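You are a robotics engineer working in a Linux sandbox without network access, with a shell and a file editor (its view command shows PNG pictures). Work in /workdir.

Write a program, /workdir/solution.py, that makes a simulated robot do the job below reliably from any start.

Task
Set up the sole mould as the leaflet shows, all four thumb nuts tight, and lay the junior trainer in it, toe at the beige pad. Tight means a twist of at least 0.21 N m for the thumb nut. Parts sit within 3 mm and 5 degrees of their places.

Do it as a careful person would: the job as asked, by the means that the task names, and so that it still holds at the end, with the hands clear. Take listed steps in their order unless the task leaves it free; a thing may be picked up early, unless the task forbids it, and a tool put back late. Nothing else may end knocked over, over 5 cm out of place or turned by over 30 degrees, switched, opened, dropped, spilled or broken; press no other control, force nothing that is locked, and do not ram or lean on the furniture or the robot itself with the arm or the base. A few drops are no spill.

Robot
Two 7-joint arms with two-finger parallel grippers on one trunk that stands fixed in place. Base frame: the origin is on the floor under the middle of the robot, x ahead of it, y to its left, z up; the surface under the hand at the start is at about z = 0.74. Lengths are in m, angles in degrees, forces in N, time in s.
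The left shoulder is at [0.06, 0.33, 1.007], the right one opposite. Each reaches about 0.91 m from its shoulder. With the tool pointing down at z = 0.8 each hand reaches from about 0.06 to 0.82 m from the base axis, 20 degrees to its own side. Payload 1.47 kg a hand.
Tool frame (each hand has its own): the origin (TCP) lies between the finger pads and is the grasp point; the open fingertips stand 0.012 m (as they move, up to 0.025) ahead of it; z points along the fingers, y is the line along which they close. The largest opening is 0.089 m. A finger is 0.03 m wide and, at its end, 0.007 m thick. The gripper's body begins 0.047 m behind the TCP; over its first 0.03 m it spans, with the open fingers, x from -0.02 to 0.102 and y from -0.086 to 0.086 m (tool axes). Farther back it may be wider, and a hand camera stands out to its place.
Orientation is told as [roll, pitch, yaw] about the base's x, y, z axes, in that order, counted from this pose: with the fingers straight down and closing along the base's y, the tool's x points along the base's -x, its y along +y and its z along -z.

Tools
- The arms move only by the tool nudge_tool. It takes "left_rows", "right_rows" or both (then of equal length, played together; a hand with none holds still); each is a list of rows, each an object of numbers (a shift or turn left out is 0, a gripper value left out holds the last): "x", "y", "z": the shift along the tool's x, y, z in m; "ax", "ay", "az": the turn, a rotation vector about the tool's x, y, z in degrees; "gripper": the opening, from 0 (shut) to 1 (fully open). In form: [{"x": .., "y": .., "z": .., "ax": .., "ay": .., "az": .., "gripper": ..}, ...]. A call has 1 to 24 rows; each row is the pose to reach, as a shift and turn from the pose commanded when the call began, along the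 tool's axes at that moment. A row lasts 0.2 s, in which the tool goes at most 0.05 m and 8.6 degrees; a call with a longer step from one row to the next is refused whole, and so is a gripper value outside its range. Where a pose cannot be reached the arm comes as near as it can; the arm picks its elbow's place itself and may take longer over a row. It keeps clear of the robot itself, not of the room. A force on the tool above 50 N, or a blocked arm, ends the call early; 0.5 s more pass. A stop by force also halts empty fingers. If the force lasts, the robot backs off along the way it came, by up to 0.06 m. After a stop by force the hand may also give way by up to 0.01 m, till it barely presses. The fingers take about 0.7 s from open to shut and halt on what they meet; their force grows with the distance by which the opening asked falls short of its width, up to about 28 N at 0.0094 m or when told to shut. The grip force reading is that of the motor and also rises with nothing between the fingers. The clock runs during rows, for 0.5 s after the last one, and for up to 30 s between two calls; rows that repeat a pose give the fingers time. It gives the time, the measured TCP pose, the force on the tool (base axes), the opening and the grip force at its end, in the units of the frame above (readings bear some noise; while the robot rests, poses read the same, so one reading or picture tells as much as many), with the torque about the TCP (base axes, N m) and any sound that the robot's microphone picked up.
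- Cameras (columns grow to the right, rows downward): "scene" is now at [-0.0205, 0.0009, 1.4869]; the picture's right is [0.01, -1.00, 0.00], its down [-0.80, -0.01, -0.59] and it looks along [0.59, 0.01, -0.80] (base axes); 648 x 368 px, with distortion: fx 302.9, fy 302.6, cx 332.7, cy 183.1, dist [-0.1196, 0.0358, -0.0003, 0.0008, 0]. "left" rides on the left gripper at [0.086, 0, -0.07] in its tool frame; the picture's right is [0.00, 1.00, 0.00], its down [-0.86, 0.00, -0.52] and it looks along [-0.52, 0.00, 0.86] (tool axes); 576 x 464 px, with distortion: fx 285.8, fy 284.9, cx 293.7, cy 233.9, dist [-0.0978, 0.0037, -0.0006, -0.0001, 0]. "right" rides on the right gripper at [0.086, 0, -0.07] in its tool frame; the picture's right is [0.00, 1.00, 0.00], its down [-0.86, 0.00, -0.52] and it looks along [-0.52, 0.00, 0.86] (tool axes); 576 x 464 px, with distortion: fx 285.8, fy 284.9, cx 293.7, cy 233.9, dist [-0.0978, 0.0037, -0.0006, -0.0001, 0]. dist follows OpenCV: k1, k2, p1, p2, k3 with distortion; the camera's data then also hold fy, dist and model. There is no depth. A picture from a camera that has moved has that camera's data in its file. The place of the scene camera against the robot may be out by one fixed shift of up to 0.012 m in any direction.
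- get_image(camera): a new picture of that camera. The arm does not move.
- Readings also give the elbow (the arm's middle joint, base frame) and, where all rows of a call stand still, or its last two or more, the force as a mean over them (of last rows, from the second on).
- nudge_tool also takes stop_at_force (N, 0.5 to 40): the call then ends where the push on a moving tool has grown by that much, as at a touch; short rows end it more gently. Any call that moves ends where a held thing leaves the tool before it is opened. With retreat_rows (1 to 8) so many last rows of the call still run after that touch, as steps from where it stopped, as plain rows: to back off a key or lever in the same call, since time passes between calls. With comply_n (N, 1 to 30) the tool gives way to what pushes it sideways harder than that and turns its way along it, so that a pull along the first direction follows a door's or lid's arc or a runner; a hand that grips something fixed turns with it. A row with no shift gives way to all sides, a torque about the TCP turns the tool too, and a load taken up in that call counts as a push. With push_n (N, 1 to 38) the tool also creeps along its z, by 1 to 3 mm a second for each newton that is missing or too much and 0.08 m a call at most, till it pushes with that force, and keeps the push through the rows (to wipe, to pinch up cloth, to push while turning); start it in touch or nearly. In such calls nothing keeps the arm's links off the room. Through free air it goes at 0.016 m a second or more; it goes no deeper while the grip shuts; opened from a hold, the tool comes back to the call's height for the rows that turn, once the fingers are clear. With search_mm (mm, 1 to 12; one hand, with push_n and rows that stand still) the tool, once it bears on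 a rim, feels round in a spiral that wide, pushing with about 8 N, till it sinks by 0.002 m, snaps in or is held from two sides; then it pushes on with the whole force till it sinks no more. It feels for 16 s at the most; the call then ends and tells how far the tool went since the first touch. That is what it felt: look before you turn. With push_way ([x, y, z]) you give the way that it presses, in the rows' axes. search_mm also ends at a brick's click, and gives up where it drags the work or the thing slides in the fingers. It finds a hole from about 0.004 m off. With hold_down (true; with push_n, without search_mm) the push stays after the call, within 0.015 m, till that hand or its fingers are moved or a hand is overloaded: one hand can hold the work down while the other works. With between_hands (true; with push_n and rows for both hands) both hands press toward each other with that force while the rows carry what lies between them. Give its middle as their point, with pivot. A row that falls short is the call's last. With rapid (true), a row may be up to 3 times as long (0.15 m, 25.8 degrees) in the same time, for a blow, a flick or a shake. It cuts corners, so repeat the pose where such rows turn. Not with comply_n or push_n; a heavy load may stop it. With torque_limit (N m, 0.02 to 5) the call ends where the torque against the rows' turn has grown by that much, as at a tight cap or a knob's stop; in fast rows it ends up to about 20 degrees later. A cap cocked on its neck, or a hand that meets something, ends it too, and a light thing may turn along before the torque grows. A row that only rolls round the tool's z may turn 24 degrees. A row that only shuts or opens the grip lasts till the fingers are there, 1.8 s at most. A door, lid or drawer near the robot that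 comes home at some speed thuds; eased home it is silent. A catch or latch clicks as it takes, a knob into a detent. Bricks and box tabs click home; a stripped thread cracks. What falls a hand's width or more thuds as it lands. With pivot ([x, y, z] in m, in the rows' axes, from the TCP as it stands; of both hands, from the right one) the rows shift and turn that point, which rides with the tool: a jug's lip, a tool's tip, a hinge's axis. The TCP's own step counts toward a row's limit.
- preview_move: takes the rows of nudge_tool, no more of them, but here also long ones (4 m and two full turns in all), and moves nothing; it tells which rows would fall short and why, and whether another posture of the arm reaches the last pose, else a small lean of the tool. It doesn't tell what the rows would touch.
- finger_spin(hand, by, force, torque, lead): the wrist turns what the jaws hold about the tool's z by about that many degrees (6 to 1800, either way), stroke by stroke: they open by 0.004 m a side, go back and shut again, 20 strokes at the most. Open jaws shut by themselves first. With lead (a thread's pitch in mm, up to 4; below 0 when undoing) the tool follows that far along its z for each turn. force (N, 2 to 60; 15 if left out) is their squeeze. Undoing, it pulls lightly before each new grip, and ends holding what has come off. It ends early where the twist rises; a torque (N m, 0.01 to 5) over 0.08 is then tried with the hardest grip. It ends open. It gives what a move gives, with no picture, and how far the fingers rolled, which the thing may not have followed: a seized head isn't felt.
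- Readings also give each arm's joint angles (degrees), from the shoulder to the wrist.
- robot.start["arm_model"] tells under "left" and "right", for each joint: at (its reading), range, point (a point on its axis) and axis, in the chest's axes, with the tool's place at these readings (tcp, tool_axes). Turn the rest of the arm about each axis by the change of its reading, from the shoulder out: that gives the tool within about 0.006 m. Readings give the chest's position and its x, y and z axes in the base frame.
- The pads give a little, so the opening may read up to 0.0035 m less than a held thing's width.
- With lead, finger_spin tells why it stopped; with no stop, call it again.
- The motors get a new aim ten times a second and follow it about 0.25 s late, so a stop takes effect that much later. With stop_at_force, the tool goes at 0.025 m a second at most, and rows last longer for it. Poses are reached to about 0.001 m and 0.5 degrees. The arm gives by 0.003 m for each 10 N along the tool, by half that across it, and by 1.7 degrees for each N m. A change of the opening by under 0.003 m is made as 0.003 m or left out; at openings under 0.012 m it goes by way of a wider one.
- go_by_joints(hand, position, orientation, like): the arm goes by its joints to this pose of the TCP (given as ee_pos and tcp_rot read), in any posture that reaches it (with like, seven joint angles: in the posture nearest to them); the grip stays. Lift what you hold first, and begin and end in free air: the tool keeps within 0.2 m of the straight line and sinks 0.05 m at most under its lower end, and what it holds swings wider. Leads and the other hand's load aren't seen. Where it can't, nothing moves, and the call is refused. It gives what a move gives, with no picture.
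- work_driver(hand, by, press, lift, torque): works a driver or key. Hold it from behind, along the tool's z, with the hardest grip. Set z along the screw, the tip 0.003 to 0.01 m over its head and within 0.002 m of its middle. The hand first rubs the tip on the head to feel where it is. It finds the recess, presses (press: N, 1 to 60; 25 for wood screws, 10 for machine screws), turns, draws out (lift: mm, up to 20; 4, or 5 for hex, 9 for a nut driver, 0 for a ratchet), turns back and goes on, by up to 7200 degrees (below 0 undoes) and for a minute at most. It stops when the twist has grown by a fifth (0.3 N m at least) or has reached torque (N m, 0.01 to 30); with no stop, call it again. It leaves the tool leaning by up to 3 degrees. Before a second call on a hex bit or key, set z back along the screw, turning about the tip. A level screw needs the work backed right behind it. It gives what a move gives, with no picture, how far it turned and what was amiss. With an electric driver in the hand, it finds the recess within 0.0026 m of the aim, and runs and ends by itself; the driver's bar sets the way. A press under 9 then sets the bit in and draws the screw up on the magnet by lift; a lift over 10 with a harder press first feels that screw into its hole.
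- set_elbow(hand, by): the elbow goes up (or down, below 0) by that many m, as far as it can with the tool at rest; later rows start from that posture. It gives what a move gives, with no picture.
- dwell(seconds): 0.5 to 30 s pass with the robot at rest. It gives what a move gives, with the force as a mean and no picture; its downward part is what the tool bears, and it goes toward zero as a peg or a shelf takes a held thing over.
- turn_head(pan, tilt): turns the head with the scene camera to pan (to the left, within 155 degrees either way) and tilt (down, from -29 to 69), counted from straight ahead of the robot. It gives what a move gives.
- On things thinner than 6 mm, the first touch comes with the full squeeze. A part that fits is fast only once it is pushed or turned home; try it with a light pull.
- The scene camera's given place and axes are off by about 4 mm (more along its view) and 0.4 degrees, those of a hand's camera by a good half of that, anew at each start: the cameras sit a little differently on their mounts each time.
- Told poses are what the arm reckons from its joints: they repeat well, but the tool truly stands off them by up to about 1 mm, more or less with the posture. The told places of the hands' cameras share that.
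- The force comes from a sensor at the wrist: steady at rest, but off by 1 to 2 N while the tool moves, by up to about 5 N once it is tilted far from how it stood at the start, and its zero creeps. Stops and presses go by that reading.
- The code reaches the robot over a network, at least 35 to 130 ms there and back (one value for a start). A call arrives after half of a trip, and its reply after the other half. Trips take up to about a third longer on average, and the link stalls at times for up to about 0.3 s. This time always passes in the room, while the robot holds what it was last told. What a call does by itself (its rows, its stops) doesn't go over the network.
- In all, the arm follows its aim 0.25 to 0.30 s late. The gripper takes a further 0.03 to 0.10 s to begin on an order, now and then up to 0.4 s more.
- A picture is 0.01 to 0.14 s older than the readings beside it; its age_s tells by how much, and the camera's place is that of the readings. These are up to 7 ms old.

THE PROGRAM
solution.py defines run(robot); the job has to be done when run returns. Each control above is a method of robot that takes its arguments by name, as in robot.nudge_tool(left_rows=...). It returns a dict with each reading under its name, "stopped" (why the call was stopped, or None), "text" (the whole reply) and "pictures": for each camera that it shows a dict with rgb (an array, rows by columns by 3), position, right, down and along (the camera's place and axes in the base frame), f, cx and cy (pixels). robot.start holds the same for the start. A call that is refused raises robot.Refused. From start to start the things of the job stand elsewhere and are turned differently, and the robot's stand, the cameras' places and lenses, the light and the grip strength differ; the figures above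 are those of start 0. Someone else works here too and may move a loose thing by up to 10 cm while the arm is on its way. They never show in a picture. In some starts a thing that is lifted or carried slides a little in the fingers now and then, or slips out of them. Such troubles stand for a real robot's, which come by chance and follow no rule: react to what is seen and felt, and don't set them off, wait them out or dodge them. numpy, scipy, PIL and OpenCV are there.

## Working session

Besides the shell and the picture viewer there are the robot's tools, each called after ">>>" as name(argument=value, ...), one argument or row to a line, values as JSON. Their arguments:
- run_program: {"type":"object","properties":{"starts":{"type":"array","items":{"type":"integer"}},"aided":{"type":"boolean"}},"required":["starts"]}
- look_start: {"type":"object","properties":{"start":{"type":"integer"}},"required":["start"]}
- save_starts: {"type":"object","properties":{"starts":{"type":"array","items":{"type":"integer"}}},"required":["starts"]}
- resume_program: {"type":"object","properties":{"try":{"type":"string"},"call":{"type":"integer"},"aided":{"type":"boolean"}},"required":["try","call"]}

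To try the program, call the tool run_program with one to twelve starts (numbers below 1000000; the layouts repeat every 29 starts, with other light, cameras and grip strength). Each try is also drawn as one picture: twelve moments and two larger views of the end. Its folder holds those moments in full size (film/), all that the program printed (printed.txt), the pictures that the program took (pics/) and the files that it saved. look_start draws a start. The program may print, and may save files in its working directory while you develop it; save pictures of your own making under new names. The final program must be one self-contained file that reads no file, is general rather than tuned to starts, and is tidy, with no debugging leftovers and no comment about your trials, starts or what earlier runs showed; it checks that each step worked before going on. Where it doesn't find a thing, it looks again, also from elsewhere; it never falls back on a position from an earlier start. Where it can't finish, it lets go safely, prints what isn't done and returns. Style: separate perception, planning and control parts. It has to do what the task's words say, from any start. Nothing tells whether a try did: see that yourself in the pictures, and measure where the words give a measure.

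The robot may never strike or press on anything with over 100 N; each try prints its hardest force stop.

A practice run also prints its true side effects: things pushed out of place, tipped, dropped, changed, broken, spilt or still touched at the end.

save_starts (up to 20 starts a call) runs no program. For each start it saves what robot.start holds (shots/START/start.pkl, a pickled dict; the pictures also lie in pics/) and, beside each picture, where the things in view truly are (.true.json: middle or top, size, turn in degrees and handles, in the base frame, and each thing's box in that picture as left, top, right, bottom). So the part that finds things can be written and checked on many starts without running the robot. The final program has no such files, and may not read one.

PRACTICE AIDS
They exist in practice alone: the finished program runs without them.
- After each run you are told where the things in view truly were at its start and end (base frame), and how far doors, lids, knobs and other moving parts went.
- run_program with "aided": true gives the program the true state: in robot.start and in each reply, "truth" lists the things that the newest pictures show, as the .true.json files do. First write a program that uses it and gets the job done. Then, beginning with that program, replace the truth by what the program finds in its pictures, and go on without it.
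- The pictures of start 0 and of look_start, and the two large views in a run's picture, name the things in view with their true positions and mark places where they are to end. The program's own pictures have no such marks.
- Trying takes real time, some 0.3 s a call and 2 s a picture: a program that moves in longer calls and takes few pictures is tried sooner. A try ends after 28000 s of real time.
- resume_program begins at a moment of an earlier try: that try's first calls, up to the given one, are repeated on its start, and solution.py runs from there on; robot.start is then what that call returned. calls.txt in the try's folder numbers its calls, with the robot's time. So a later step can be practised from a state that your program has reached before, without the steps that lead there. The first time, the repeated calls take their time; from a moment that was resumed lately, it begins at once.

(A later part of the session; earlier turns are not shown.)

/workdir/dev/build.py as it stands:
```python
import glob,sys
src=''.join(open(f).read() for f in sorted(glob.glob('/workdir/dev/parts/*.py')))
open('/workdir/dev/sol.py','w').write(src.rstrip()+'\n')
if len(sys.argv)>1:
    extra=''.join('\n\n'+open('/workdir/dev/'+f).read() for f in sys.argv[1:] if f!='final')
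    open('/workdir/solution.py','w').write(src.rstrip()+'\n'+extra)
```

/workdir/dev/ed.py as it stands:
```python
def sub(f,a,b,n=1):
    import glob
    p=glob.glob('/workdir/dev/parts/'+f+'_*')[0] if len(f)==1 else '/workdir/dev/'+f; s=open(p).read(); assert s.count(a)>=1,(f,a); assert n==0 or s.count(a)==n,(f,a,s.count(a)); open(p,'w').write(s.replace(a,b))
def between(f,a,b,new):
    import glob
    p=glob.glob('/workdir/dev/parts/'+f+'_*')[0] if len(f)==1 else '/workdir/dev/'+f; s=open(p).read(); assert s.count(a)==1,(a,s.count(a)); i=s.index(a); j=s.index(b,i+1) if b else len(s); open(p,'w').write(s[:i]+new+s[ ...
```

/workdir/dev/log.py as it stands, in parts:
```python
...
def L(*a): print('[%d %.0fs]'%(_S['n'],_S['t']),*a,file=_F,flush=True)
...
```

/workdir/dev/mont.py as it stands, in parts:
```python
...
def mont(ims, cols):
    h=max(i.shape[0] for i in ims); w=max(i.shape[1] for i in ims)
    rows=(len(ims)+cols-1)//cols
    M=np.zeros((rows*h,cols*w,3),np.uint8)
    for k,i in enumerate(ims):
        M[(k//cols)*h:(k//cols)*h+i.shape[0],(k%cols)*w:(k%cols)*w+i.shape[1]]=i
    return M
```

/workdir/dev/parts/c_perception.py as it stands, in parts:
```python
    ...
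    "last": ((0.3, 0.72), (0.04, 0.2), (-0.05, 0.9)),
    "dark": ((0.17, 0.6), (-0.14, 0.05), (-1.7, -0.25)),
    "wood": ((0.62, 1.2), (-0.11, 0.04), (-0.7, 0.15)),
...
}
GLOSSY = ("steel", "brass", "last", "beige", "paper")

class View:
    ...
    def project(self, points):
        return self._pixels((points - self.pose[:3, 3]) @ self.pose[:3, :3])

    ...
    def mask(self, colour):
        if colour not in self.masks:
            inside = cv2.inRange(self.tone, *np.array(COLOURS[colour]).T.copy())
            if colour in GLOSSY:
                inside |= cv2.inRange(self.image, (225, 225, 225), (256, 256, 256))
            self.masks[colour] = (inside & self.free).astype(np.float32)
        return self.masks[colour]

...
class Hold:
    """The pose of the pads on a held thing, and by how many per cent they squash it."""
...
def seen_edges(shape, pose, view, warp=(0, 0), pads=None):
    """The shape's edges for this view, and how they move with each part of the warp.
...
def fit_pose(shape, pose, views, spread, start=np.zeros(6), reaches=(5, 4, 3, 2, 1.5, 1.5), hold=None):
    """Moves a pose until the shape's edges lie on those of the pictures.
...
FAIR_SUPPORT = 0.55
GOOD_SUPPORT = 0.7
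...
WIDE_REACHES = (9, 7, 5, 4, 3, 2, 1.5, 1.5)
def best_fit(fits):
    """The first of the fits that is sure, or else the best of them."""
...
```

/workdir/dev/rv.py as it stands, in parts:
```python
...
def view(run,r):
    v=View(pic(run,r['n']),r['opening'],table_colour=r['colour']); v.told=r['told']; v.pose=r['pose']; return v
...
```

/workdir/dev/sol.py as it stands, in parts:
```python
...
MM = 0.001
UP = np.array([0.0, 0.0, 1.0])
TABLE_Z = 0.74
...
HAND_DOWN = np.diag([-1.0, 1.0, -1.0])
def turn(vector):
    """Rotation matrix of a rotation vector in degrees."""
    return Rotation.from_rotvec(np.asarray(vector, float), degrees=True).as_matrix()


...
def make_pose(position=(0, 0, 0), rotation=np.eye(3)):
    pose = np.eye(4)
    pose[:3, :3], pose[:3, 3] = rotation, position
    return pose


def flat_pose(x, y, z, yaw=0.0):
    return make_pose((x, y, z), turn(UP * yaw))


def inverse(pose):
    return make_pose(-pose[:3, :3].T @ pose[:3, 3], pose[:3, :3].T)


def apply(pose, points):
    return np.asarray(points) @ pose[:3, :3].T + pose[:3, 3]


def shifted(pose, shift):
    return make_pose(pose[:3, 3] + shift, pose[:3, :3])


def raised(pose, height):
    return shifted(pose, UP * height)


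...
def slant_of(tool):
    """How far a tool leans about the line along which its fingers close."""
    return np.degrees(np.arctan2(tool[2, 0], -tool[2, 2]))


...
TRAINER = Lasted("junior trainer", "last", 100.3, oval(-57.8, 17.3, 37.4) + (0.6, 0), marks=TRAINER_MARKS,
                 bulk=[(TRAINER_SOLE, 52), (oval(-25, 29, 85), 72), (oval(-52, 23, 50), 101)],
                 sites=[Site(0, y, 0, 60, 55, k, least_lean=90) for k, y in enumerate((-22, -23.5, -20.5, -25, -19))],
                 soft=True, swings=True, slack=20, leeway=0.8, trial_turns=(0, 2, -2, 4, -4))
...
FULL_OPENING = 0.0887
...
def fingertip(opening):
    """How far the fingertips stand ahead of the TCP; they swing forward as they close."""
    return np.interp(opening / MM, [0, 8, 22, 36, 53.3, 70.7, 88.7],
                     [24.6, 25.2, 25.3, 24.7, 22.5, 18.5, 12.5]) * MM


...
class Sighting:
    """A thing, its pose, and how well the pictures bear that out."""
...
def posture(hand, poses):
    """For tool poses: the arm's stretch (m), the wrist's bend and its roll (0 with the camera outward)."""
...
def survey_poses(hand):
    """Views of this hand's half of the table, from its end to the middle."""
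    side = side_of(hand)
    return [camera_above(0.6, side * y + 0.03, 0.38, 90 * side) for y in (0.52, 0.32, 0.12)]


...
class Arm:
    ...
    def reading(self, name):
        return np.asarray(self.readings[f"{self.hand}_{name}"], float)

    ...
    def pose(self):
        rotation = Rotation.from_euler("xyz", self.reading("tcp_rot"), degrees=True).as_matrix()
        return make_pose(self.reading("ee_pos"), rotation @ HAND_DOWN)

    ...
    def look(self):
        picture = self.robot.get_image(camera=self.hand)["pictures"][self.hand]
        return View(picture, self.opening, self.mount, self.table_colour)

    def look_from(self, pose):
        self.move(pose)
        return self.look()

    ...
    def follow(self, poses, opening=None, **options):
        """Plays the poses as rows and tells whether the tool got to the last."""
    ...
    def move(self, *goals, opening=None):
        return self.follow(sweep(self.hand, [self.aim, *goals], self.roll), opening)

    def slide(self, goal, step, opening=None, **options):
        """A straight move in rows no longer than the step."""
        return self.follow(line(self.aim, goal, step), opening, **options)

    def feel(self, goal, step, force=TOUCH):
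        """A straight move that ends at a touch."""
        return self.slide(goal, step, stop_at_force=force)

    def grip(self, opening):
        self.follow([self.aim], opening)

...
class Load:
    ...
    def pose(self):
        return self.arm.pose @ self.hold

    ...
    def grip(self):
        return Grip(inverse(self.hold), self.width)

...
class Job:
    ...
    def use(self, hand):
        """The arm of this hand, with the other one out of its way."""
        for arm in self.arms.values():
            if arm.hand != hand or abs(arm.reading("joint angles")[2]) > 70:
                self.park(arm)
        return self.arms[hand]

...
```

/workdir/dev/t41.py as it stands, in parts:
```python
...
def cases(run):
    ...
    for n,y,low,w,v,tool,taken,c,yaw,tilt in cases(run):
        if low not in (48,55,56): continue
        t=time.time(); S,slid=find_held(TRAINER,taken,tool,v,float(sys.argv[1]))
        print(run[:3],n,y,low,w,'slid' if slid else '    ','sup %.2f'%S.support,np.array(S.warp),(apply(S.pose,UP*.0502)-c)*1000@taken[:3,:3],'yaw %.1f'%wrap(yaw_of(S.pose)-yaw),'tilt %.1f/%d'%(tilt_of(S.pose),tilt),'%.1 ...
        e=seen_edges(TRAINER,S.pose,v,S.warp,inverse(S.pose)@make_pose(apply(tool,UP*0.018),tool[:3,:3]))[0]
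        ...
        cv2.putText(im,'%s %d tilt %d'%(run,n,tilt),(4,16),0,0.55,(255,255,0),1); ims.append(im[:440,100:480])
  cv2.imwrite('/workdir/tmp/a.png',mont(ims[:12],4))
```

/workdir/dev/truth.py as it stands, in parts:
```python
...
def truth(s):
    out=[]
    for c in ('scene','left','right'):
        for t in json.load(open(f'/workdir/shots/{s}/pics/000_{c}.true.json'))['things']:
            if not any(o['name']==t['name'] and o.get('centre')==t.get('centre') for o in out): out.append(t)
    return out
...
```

View /workdir/tmp/a.png

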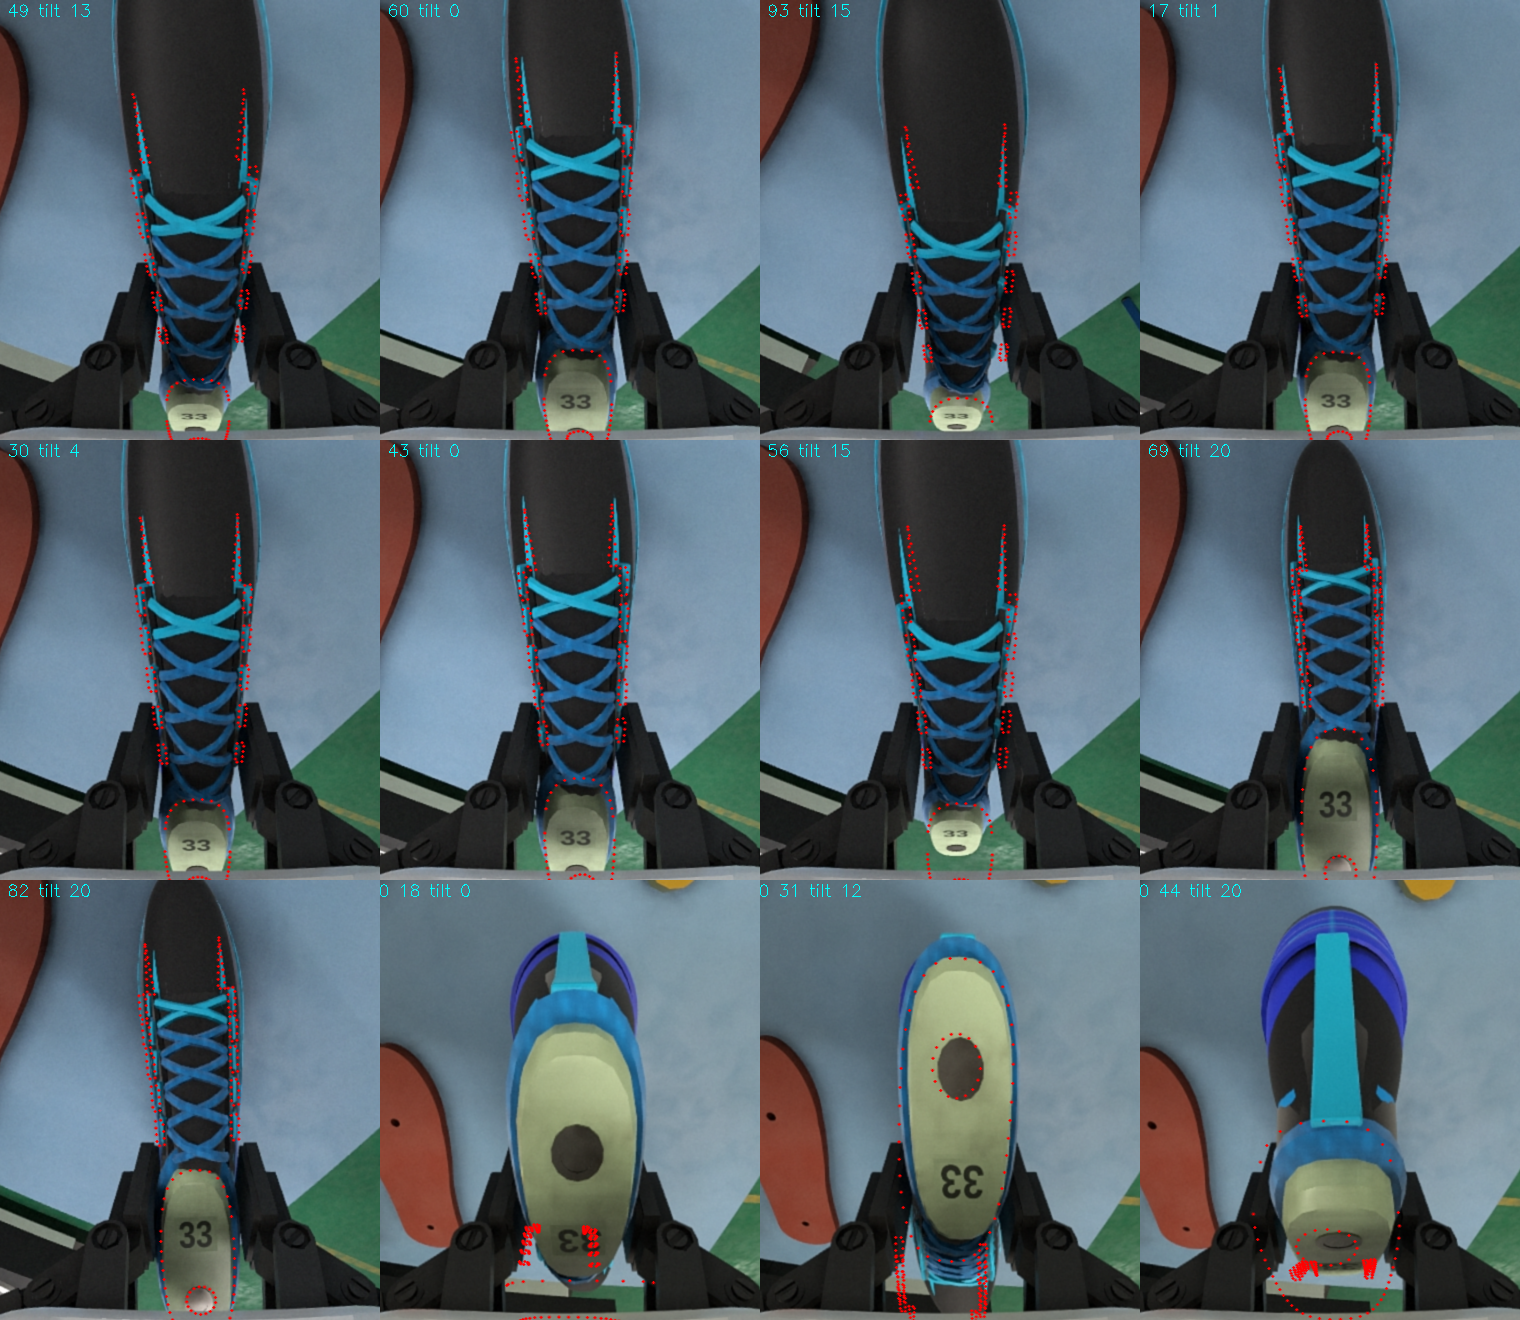

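```bash
cd /workdir/dev; cat > /tmp/e2.py <<'EOF'
from ed import *
between('c','def find_held(','def find_resting','''def swung(shape, taken, view, hold):
    """The pose, swung about the pads, in which a thing's top face best covers the patch of its colour."""
    def match(pose):
        rim = seen_edges(shape, pose, view, (0, hold.squash), inverse(pose) @ hold.pads)[0][:shape.rim_count, :3]
        cover = cv2.fillPoly(np.zeros_like(view.free), [view.project(apply(pose, rim)).round().astype(np.int32)], 1)
        return ((view.mask(shape.colour) - 0.5) * cover * view.free).sum()

    swings = (make_pose(rotation=turn((0, angle, 0))) for angle in sorted(range(-40, 41), key=abs))
    return max((hold.pads @ swing @ inverse(hold.pads) @ taken for swing in swings), key=match)


def find_held(shape, taken, tool, view, squash):
    """A thing between the fingers, and whether it has slid from the pose it was taken in."""
    pads = make_pose(apply(tool, UP * 0.018), tool[:3, :3] @ turn((0, -slant_of(tool), 0)))
    hold, droop = Hold(pads, squash), 12 * shape.extent
    if shape.swings:
        return fit_pose(shape, swung(shape, taken, view, hold), [view], (0.3, 0.6, 0.15, 0.2, 0.3, 1.5), hold=hold), False
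    firm = fit_pose(shape, taken, [view], (1, 0.6, 0.15, 0.2, droop, 1.5), reaches=(5, 4, 3, 2, 1.5), hold=hold)
    if firm.support > GOOD_SUPPORT and abs((firm.place - taken[:3, 3]) @ pads[:3, 0]) < 0.0018:
        return firm, False
    slides = itertools.product((0, 5, -5), (0, 3, 6, 10, -4), (0, 7, -7, 15, -15, 25, -25))
    starts = sorted(((x, 0, z, 0, swing, 0) for x, z, swing in slides),
                    key=lambda start: np.linalg.norm(np.multiply(start, (3, 0, 1, 0, 0.5, 0))))
    slid = best_fit(fit_pose(shape, taken, [view], (1, 0.6, 5, 0.2, 8, 1.5), start, WIDE_REACHES, hold)
                    for start in starts)
    return (slid, True) if slid.support > max(firm.support - 0.03, FAIR_SUPPORT) else (firm, False)


''')
EOF
PYTHONPATH=. python3 /tmp/e2.py; python3 build.py; sed -i "s/if low not in (48,55,56): continue/if low not in (38,40,48,55,56): continue/; s/'tilt %.1f\/%d'%(tilt_of(S.pose),tilt)/'tilt %.1f\/%d'%(np.degrees(np.arcsin(S.pose[2,1])),tilt)/; s/mont(ims\[:12\],4)/mont([ims[k] for k in eval(sys.argv[2])],4)/" t41.py; python3 t41.py 24 "[4,6,9,10,18,19,20,21]"
```

```text
013 16 -10.0 38.0 41.8      sup 0.25 [-0.32 24.64] [-0.42  1.04  1.74] yaw 1.0 tilt -0.3/16 0.1s
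013 27 -20.0 38.0 41.2      sup 0.46 [ 0.15 23.52] [ 4.11 -1.59  2.86] yaw -3.9 tilt 7.6/0 0.1s
013 38 0.0 38.0 43.1      sup 0.19 [-0.   23.79] [2.72 0.16 4.51] yaw -2.3 tilt -0.2/14 0.1s
013 49 -15.0 48.0 38.4      sup 0.41 [-0.12 24.31] [ 3.21 -0.02  9.98] yaw -1.0 tilt 34.6/13 0.1s
013 60 -25.0 55.0 35.7      sup 0.51 [ 0.1  24.46] [ 4.19  2.82 17.57] yaw -3.6 tilt 37.5/0 0.1s
013 93 -5.0 48.0 38.7      sup 0.72 [-0.25 25.19] [ 0.53 -1.92  3.33] yaw 0.8 tilt 3.1/15 0.1s
014 17 -22.0 56.0 35.7      sup 0.25 [ 0.03 24.33] [ 4.71  4.09 17.05] yaw -3.1 tilt 38.6/1 0.1s
014 30 -19.0 56.0 35.7      sup 0.42 [ 0.04 23.39] [ 4.86  3.69 14.22] yaw -3.4 tilt 37.9/4 0.1s
014 43 -25.0 56.0 35.3      sup 0.46 [ 0.08 24.42] [ 5.45  3.74 19.37] yaw -3.9 tilt 38.6/0 0.1s
014 56 -16.0 56.0 35.3      sup 0.62 [-0.03 24.46] [1.14 0.86 5.65] yaw -0.0 tilt 18.9/15 0.1s
014 69 -28.0 56.0 34.7      sup 0.22 [-0.05 23.07] [ 5.19  8.52 34.62] yaw -5.3 tilt 38.0/20 0.1s
014 82 -31.0 56.0 34.4      sup 0.20 [ 0.03 23.42] [ 6.28  7.65 38.03] yaw -5.9 tilt 37.7/20 0.1s
014 95 -22.0 40.0 40.3      sup 0.18 [-0.02 24.17] [ 4.49 -3.69 11.46] yaw -4.2 tilt 31.1/0 0.1s
014 108 -19.0 40.0 40.9      sup 0.45 [-0.01 24.11] [ 0.32 -1.25  6.14] yaw -0.0 tilt 18.6/4 0.1s
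014 121 -25.0 40.0 40.0      sup 0.28 [-0.06 24.13] [ 5.35 -2.73 26.62] yaw -5.5 tilt 27.8/20 0.1s
014 134 -16.0 40.0 41.2      sup 0.75 [ 0.07 24.04] [-1.64  0.04  6.12] yaw 2.2 tilt 20.1/18 0.1s
014 147 -28.0 40.0 40.0      sup 0.15 [-0.13 23.68] [ 4.41 -4.23 29.92] yaw -6.0 tilt 29.5/20 0.1s
014 160 -31.0 40.0 40.3      sup 0.10 [-0.13 23.71] [ 4.2  -4.87 30.27] yaw -5.1 tilt 29.7/19 0.1s
014 18 -22.0 48.0 38.8      sup 0.67 [-0.02 23.43] [  3.37  -5.7  -10.97] yaw -3.5 tilt -31.7/0 0.1s
014 31 -19.0 48.0 38.4      sup 0.51 [-0.02 24.16] [ 2.41  0.89 13.76] yaw -1.3 tilt 40.0/12 0.1s
014 44 -25.0 48.0 38.1      sup 0.42 [-0.04 23.87] [ 5.13 -3.25  2.78] yaw -7.0 tilt -31.1/20 0.1s
014 57 -16.0 48.0 38.8      sup 0.59 [-0.09 24.2 ] [ 4.97  0.37 12.67] yaw -3.2 tilt 40.2/22 0.1s
014 70 -28.0 48.0 38.1      sup 0.28 [ 0.01 23.15] [ 2.14 -3.5   2.43] yaw -6.2 tilt -30.5/19 0.1s
014 83 -31.0 48.0 38.4      sup 0.33 [-0.12 22.15] [ 5.07 -2.25  1.06] yaw -4.9 tilt -30.5/19 0.1s
```

View /workdir/tmp/a.png

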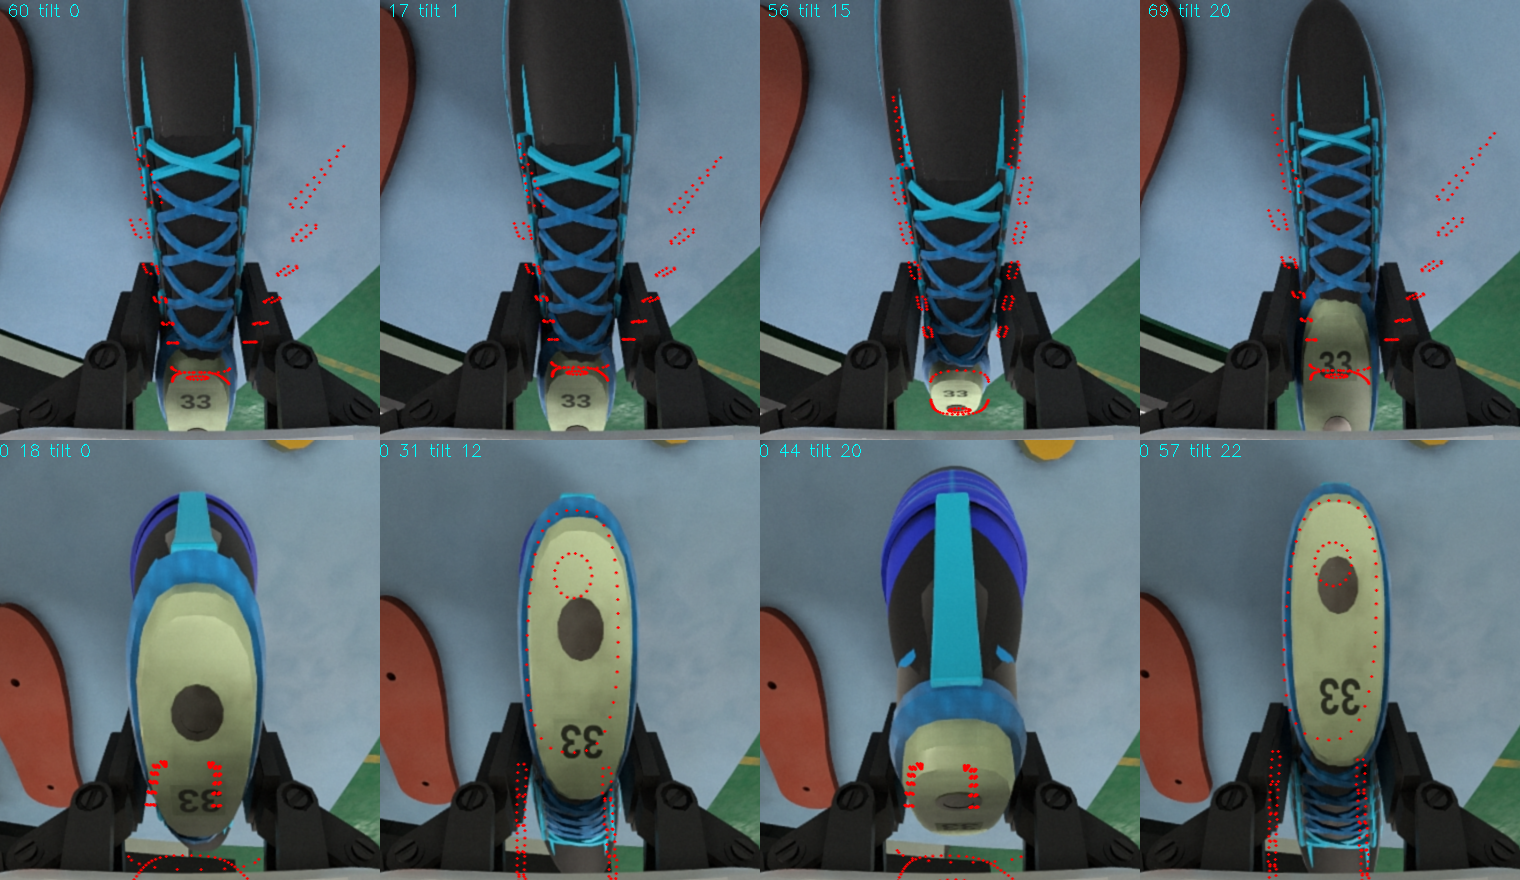

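```bash
cd /workdir/dev; cat > t42.py <<'EOF'
from t41 import *
ims=[]
for run,pts in (('014_start0',{17:[(296,375),(285,410),(296,200),(275,370),(240,400)],69:[(296,320),(296,385)],56:[(296,385)]}),('014_start10',{18:[(296,170),(296,230),(296,330),(296,125)],44:[(296,295),(296,330)],57:[(296,90),(296,220)]})):
    for n,y,low,w,v,tool,taken,c,yaw,tilt in cases(run):
        if n in pts:
            print(run,n,[(v.tone[b,a].round(2).tolist(),v.image[b,a].round().tolist()) for a,b in pts[n]])
            ims.append(cv2.cvtColor((v.mask('last')*155+v.free*100).astype(np.uint8),cv2.COLOR_GRAY2BGR)[:,100:480])
cv2.imwrite('/workdir/tmp/a.png',cv2.resize(mont(ims,6),None,fx=.6,fy=.6))
EOF
python3 t42.py
```

```text
014_start0 17 [([0.5099999904632568, 0.10000000149011612, -0.33000001311302185], [99.0, 107.0, 86.0]), ([0.5099999904632568, 0.07999999821186066, 0.09000000357627869], [154.0, 162.0, 133.0]), ([0.3499999940395355, -0.05000000074505806, -1.5800000429153442], [30.0, 30.0, 31.0]), ([0.5699999928474426, 0.15000000596046448, -1.1200000047683716], [44.0, 48.0, 35.0]), ([0.10000000149011612, 0.3700000047683716, -0.3499999940395355], [60.0, 104.0, 78.0])]
014_start0 56 [([0.5199999809265137, 0.10000000149011612, 0.10000000149011612], [155.0, 164.0, 132.0])]
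014_start0 69 [([0.5400000214576721, 0.11999999731779099, -0.20000000298023224], [113.0, 122.0, 95.0]), ([0.5, 0.09000000357627869, -0.4000000059604645], [94.0, 99.0, 81.0])]
014_start10 18 [([0.5, 0.11999999731779099, 0.20000000298023224], [169.0, 182.0, 137.0]), ([0.5099999904632568, 0.11999999731779099, 0.12999999523162842], [160.0, 170.0, 127.0]), ([0.5199999809265137, 0.14000000059604645, -0.4000000059604645], [93.0, 100.0, 73.0]), ([-1.2599999904632568, 0.3700000047683716, -0.1899999976158142], [37.0, 123.0, 175.0])]
014_start10 44 [([0.47999998927116394, 0.14000000059604645, -0.019999999552965164], [133.0, 146.0, 110.0]), ([0.49000000953674316, 0.12999999523162842, -0.07000000029802322], [128.0, 138.0, 104.0])]
014_start10 57 [([0.49000000953674316, 0.11999999731779099, 0.20000000298023224], [169.0, 182.0, 138.0]), ([0.5299999713897705, 0.12999999523162842, 0.009999999776482582], [142.0, 151.0, 111.0])]
```

View /workdir/tmp/a.png

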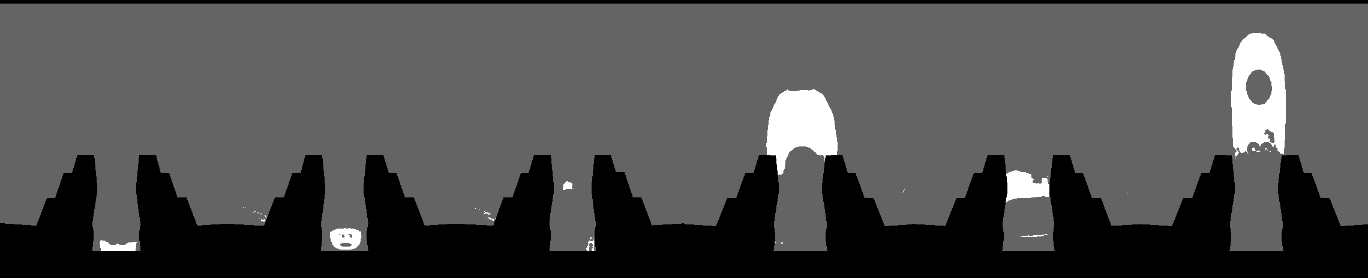

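```bash
cd /workdir/dev; cat > /tmp/e3.py <<'EOF'
from ed import *
sub('c','''    "dark": (''','''    "shaded last": ((0.3, 0.72), (0.04, 0.22), (-1.0, 0.9)),
    "dark": (''')
sub('c','''"last", "beige", "paper")''','''"last", "shaded last", "beige", "paper")''')
sub('c','''view.mask(shape.colour) - 0.5''','''view.mask("shaded last") - 0.5''')
sub('c','''in which a thing's top face best covers''','''in which a shoe's last best covers''')
EOF
PYTHONPATH=. python3 /tmp/e3.py; python3 build.py; python3 t41.py 24 "[4,6,9,10,18,19,20,21]"
```

```text
013 16 -10.0 38.0 41.8      sup 0.53 [-0.16 24.14] [ 3.42 -1.76  6.3 ] yaw -2.2 tilt 28.7/16 0.1s
013 27 -20.0 38.0 41.2      sup 0.46 [ 0.15 23.52] [ 4.11 -1.59  2.86] yaw -3.9 tilt 7.6/0 0.1s
013 38 0.0 38.0 43.1      sup 0.19 [-0.   23.79] [2.72 0.16 4.51] yaw -2.3 tilt -0.2/14 0.1s
013 49 -15.0 48.0 38.4      sup 0.53 [ 0.11 24.97] [3.   0.16 6.6 ] yaw -0.7 tilt 22.7/13 0.1s
013 60 -25.0 55.0 35.7      sup 0.71 [ 0.03 24.78] [-0.07  1.18  3.51] yaw -1.2 tilt 8.8/0 0.1s
013 93 -5.0 48.0 38.7      sup 0.61 [-0.03 24.29] [4.11 0.53 5.27] yaw -4.0 tilt 22.2/15 0.1s
014 17 -22.0 56.0 35.7      sup 0.62 [ 0.08 23.2 ] [-3.31  1.79  4.97] yaw 3.8 tilt 12.6/1 0.1s
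014 30 -19.0 56.0 35.7      sup 0.56 [ 0.04 24.65] [0.55 1.95 5.24] yaw -0.2 tilt 15.7/4 0.1s
014 43 -25.0 56.0 35.3      sup 0.71 [ 0.01 23.5 ] [-2.8   1.61  4.31] yaw 2.5 tilt 8.9/0 0.1s
014 56 -16.0 56.0 35.3      sup 0.62 [-0.03 24.46] [1.14 0.86 5.65] yaw -0.0 tilt 18.9/15 0.1s
014 69 -28.0 56.0 34.7      sup 0.89 [-0.14 23.96] [-1.08 -5.71  3.34] yaw -0.7 tilt -28.9/20 0.1s
014 82 -31.0 56.0 34.4      sup 0.86 [ 0.03 23.68] [-1.49 -7.05  3.31] yaw 0.6 tilt -29.2/20 0.1s
014 95 -22.0 40.0 40.3      sup 0.27 [-0.05 23.27] [ 4.38 -2.12  8.79] yaw -4.7 tilt 23.1/0 0.1s
014 108 -19.0 40.0 40.9      sup 0.45 [-0.01 24.11] [ 0.32 -1.25  6.14] yaw -0.0 tilt 18.6/4 0.1s
014 121 -25.0 40.0 40.0      sup 0.83 [-0.11 24.93] [-0.85 -0.9   4.15] yaw -0.3 tilt -25.3/20 0.1s
014 134 -16.0 40.0 41.2      sup 0.64 [-0.14 23.76] [-1.99 -1.04  8.05] yaw 1.8 tilt 28.1/18 0.1s
014 147 -28.0 40.0 40.0      sup 0.78 [-0.15 24.87] [-1.42 -1.89  3.95] yaw -0.8 tilt -25.2/20 0.1s
014 160 -31.0 40.0 40.3      sup 0.78 [-0.08 24.63] [ 0.23 -2.55  2.48] yaw -1.1 tilt -25.0/19 0.1s
014 18 -22.0 48.0 38.8      sup 0.55 [ 0.03 24.65] [2.79 1.55 0.5 ] yaw -2.9 tilt 1.3/0 0.1s
014 31 -19.0 48.0 38.4      sup 0.75 [ 0.15 23.36] [-1.55  2.07  7.3 ] yaw 1.8 tilt 22.1/12 0.1s
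014 44 -25.0 48.0 38.1      sup 0.45 [-0.01 25.08] [2.69 1.36 8.24] yaw -4.0 tilt -16.0/20 0.1s
014 57 -16.0 48.0 38.8      sup 0.80 [ 0.06 24.22] [-1.41  0.98  9.95] yaw 1.6 tilt 31.2/22 0.1s
014 70 -28.0 48.0 38.1      sup 0.45 [-0.01 24.03] [1.98 1.26 8.81] yaw -5.7 tilt -14.9/19 0.1s
014 83 -31.0 48.0 38.4      sup 0.49 [ 0.03 23.37] [5.29 2.76 8.31] yaw -5.5 tilt -14.5/19 0.1s
```

View /workdir/tmp/a.png

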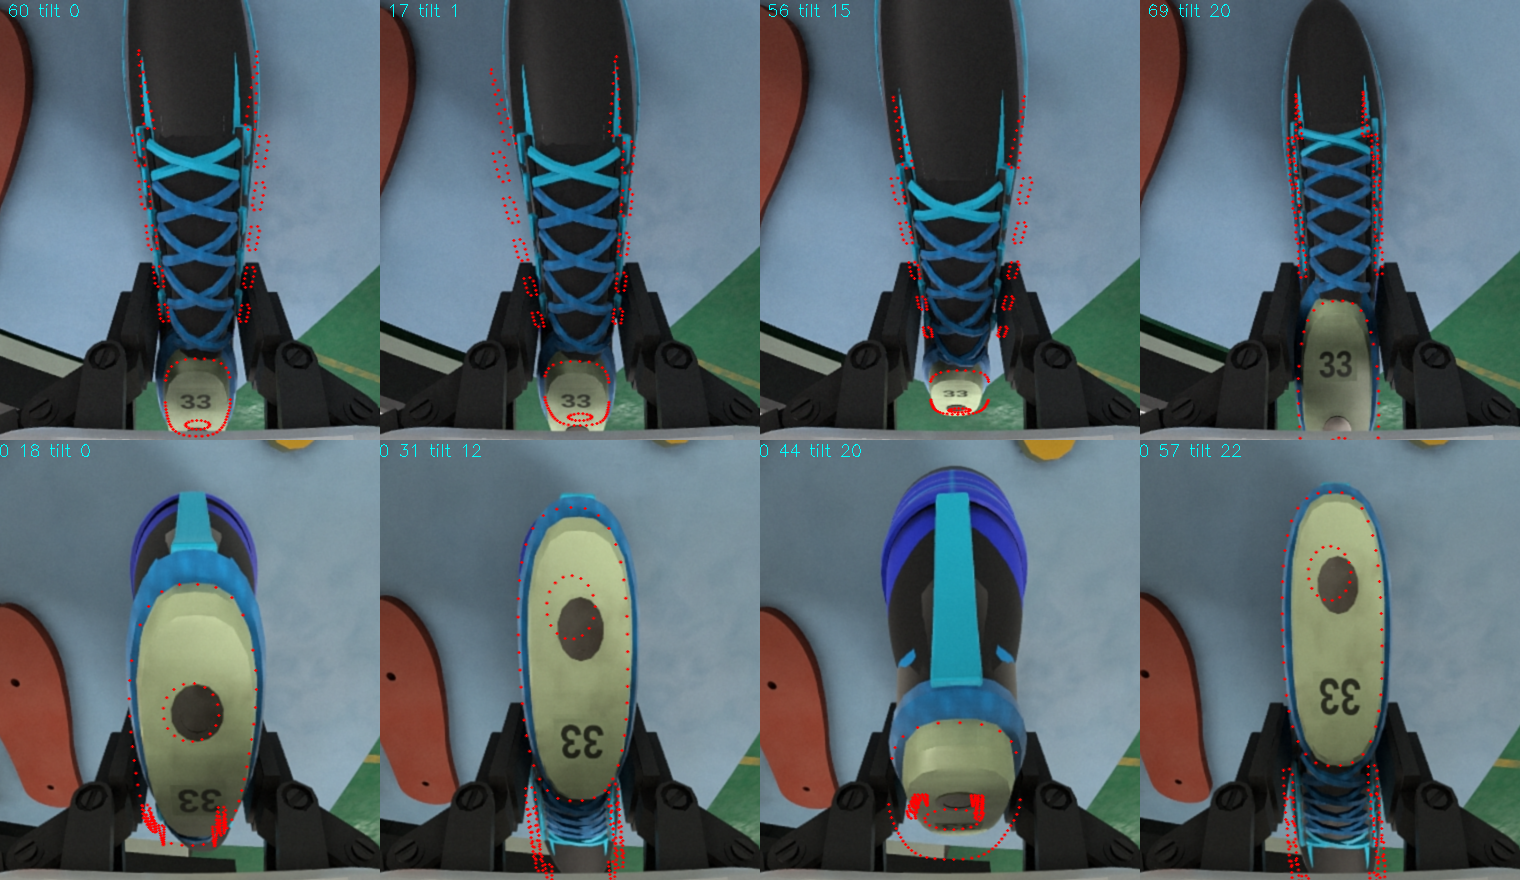

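```bash
cd /workdir/dev; python3 - <<'EOF'
from t_det import *
import glob,json
for s in range(29):
    T=[t for t in truth(s) if t['name']=='junior trainer']; M=[t for t in truth(s) if 'mould' in t['name']]
    print(s,[(t['centre'],t['yaw']) for t in T],end=' | ' if s%3!=2 else '\n')
print(); print(T[0])
EOF
for r in 011_start0 011_start3 011_start4 011_start6 011_start7 011_start8 011_start10 011_start11 011_start13 011_start20; do echo -n "$r "; grep -oE "w 0\.0[0-9]+ [0-9.]+" ../runs/$r/log.txt | awk '{print $3}' | sort -n | tail -20 | head -1; done
```

```text
0 [([0.575, -0.391, 0.791], -59.0)] | 1 [([0.471, -0.427, 0.791], -77.0)] | 2 [([0.546, -0.351, 0.791], 103.0)]
3 [([0.634, -0.468, 0.791], -147.0)] | 4 [([0.568, -0.427, 0.791], -98.0)] | 5 [([0.598, -0.555, 0.791], -45.0)]
6 [([0.498, -0.47, 0.791], 146.0)] | 7 [([0.521, -0.559, 0.791], -103.0)] | 8 [([0.521, -0.359, 0.791], -143.0)]
9 [([0.578, -0.41, 0.791], 178.0)] | 10 [([0.581, -0.329, 0.791], 98.0)] | 11 [([0.492, -0.483, 0.791], 179.0)]
12 [([0.512, -0.349, 0.791], 76.0)] | 13 [([0.577, -0.422, 0.791], 27.0)] | 14 [([0.522, -0.424, 0.791], -67.0)]
15 [([0.603, -0.485, 0.791], -112.0)] | 16 [([0.465, -0.425, 0.791], 175.0)] | 17 [([0.471, -0.46, 0.791], 90.0)]
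18 [([0.541, -0.475, 0.791], 70.0)] | 19 [([0.529, -0.456, 0.791], -100.0)] | 20 [([0.598, -0.47, 0.791], 162.0)]
21 [([0.545, -0.543, 0.791], -107.0)] | 22 [([0.507, -0.358, 0.791], -135.0)] | 23 [([0.481, -0.389, 0.791], -111.0)]
24 [([0.557, -0.409, 0.791], -58.0)] | 25 [([0.6, -0.379, 0.791], 174.0)] | 26 [([0.497, -0.448, 0.791], 119.0)]
27 [([0.505, -0.561, 0.791], -40.0)] | 28 [([0.494, -0.468, 0.791], -11.0)] | 
{'name': 'junior trainer', 'centre': [0.494, -0.468, 0.791], 'size': [0.082, 0.228, 0.101], 'yaw': -11.0, 'tilt': 0, 'foot_top_z': [0.74, 0.841], 'box': [448, 159, 543, 199]}
011_start0 28.1
011_start3 25.1
011_start4 24.1
011_start6 23.2
011_start7 0.1
011_start8 28.1
011_start10 24.2
011_start11 28.1
011_start13 28.2
011_start20 21.2
```

```bash
cd /workdir/dev; cat > x_tr.py <<'EOF'
def _do(self):
    arm=self.use('right')
    wide=[arm.look_from(p) for p in survey_poses('right')[:2]]
    th=Sighting(TRAINER,np.eye(4))
    def mk(y,low,lean):
        w=(66-0.32*low-12)*MM
        if lean==0:
            g=[make_pose((0,y*MM,low*MM+fingertip(w)),turn(UP*s)@HAND_DOWN) for s in (-90,90)]
            return min([th.pose@x for x in g],key=lambda p:abs(posture('right',p)[2]))
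        R=turn((-lean,0,0))@turn(UP*90)@HAND_DOWN
        return th.pose@make_pose(np.array([0,y,low])*MM-R@(-0.015,0,fingertip(w)),R)
    def see(tag):
        v=arm.look(); T=[t for t in _S.get('last') or [] if t['name']=='junior trainer']
        L('SEE',tag,[(t['centre'],t['yaw'],t['tilt']) for t in T])
        if tag=='before' and T: th.pose=flat_pose(*T[0]['centre'][:2],TABLE_Z,T[0]['yaw'])
    see('before')
    for y,low,lean in ((-22,55,0),(-22,45,0),(-22,35,0),(-23.5,55,0),(-20.5,55,0),(-22,50,0),(-22,55,30),(-22,40,30),(-22,25,30),(-22,15,40),(-22,6,45)):
        p=mk(y,low,lean); up=raised(p,(125-low)*MM)
        arm.move(raised(arm.aim,0.02),up,opening=FULL_OPENING)
        see('before')
        p=mk(y,low,lean); up=raised(p,(125-low)*MM); arm.move(up)
        ok=arm.feel(p,0.004); z0=arm.pose[2,3]; f0=arm.reading('force'); t0=arm.reading('ft_torque'); z1=(arm.pose[2,3]-p[2,3])*1000
        arm.grip(0)
        rel=inverse(th.pose)@arm.pose
        L('PROBE',y,low,lean,'ok',ok,'w %.1f'%(arm.opening*1000),'tip z %.1f'%((rel[2,3]-fingertip(arm.opening))*1000),rel[:2,3]*1000,'short %.1f'%z1,'F',(arm.reading('force')-f0)@th.pose[:3,:3],rel[:3,0])
        a=arm.aim; arm.slide(raised(a,0.04),0.012); see('lifted')
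        b=arm.aim; arm.follow([shifted(b,th.pose[:3,:3]@(d*.7,d*.7,0)) for d in (0.04,0.08,0.08,0.04,0,0)]*4); arm.follow([arm.aim]*24); arm.follow([arm.aim]*24)
        L('LIFTED w %.1f'%(arm.opening*1000),'F',(arm.reading('force')-f0)@th.pose[:3,:3],'T',(arm.reading('ft_torque')-t0)@th.pose[:3,:3])
        see('lifted')
        if arm.gripping: arm.feel(a,0.004,8)
        arm.grip(FULL_OPENING); arm.slide(up,0.01)
Job.do=_do
Job.left_to_do=lambda s:[]
EOF
python3 - <<'EOF'
from sol import *
R=turn((-30,0,0))@turn(UP*90)@HAND_DOWN; print(R.round(2))
EOF
python3 build.py log.py x_tr.py
```

```text
[[-0.   -1.    0.  ]
 [-0.87  0.   -0.5 ]
 [ 0.5  -0.   -0.87]]
```

>>> run_program(
  starts=[20,6],
  aided=true,
)

```text
start 20: the program ran to its end; ended at 394 s after 166 calls; force stops 0; side effects: none; picture: runs/020_start20/film.png
truly, at the start (base frame, m): brown sole pad middle [0.529, -0.289, 0.745], turned -90.0 degrees; wall block middle [0.744, 0.32, 0.752], turned -135.0 degrees; wall block middle [0.765, 0.207, 0.752], turned -138.0 degrees; wall block middle [0.856, 0.384, 0.752], turned 103.0 degrees; wall block middle [0.85, 0.292, 0.752], turned 115.0 degrees; wall block middle [0.504, 0.517, 0.752], turned 142.0 degrees; wall block middle [0.742, 0.531, 0.752], turned 121.0 degrees; slotted cover middle [0.723, -0.14, 0.744], turned 93.0 degrees; slotted cover middle [0.71, -0.216, 0.744], turned -93.0 degrees; yellow side pad middle [0.471, -0.122, 0.765], turned 70.0 degrees; yellow side pad middle [0.53, -0.196, 0.765], turned -75.0 degrees; grey heel pad middle [0.469, 0.205, 0.761], turned 154.0 degrees; beige toe pad middle [0.671, 0.21, 0.761], turned 92.0 degrees; heel clamp plate middle [0.491, 0.367, 0.755],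 turned -74.0 degrees; toe clamp plate middle [0.611, 0.413, 0.755], turned -76.0 degrees; junior trainer middle [0.598, -0.47, 0.791], turned 162.0 degrees
truly, at the end (base frame, m): brown sole pad middle [0.529, -0.289, 0.745], turned -90.0 degrees; wall block middle [0.744, 0.32, 0.752], turned -135.0 degrees; wall block middle [0.765, 0.207, 0.752], turned -138.0 degrees; wall block middle [0.856, 0.384, 0.752], turned 103.0 degrees; wall block middle [0.85, 0.292, 0.752], turned 115.0 degrees; wall block middle [0.504, 0.517, 0.752], turned 142.0 degrees; wall block middle [0.742, 0.531, 0.752], turned 121.0 degrees; slotted cover middle [0.723, -0.14, 0.744], turned 93.0 degrees; slotted cover middle [0.71, -0.216, 0.744], turned -93.0 degrees; yellow side pad middle [0.471, -0.122, 0.765], turned 70.0 degrees; yellow side pad middle [0.53, -0.196, 0.765], turned -75.0 degrees; grey heel pad middle [0.469, 0.205, 0.761], turned 154.0 degrees; beige toe pad middle [0.671, 0.21, 0.761], turned 92.0 degrees; heel clamp plate middle [0.491, 0.367, 0.755], turned -74.0 degrees; toe clamp plate middle [0.611, 0.413, 0.755], turned -76.0 degrees; junior trainer middle [0.62, -0.467, 0.791], turned 177.0 degrees
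The mould is set up and the trainer lies in it.
t=394 calls 166 cpu 3 []

start 6: the program ran to its end; ended at 417 s after 167 calls; force stops 0; side effects: none; picture: runs/020_start6/film.png
truly, at the start (base frame, m): brown sole pad middle [0.495, -0.29, 0.745], turned -90.0 degrees; wall block middle [0.749, 0.178, 0.752], turned 4.0 degrees; wall block middle [0.732, 0.421, 0.752], turned 172.0 degrees; wall block middle [0.702, 0.485, 0.752], turned -46.0 degrees; wall block middle [0.711, 0.324, 0.752], turned -167.0 degrees; wall block middle [0.686, 0.169, 0.752], turned 138.0 degrees; wall block middle [0.687, 0.232, 0.752], turned 19.0 degrees; slotted cover middle [0.686, -0.14, 0.744], turned -87.0 degrees; slotted cover middle [0.69, -0.209, 0.744], turned -93.0 degrees; yellow side pad middle [0.415, -0.153, 0.765], turned -81.0 degrees; yellow side pad middle [0.517, -0.207, 0.765], turned -95.0 degrees; grey heel pad middle [0.414, 0.224, 0.761], turned -100.0 degrees; beige toe pad middle [0.583, 0.218, 0.761], turned -71.0 degrees; heel clamp plate middle [0.432, 0.417, 0.75], turned -18.0 degrees; toe clamp plate middle [0.595, 0.372, 0.755], turned -98.0 degrees; junior trainer middle [0.498, -0.47, 0.791], turned 146.0 degrees
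truly, at the end (base frame, m): brown sole pad middle [0.495, -0.29, 0.745], turned -90.0 degrees; wall block middle [0.749, 0.178, 0.752], turned 4.0 degrees; wall block middle [0.732, 0.421, 0.752], turned 172.0 degrees; wall block middle [0.702, 0.485, 0.752], turned -46.0 degrees; wall block middle [0.711, 0.324, 0.752], turned -167.0 degrees; wall block middle [0.686, 0.169, 0.752], turned 138.0 degrees; wall block middle [0.687, 0.232, 0.752], turned 19.0 degrees; slotted cover middle [0.686, -0.14, 0.744], turned -87.0 degrees; slotted cover middle [0.69, -0.209, 0.744], turned -93.0 degrees; yellow side pad middle [0.415, -0.153, 0.765], turned -81.0 degrees; yellow side pad middle [0.517, -0.207, 0.765], turned -95.0 degrees; grey heel pad middle [0.414, 0.224, 0.761], turned -100.0 degrees; beige toe pad middle [0.583, 0.218, 0.761], turned -71.0 degrees; heel clamp plate middle [0.432, 0.417, 0.75], turned -18.0 degrees; toe clamp plate middle [0.595, 0.372, 0.755], turned -98.0 degrees; junior trainer middle [0.515, -0.471, 0.791], turned 158.0 degrees
The mould is set up and the trainer lies in it.
t=416 calls 167 cpu 3 []
```

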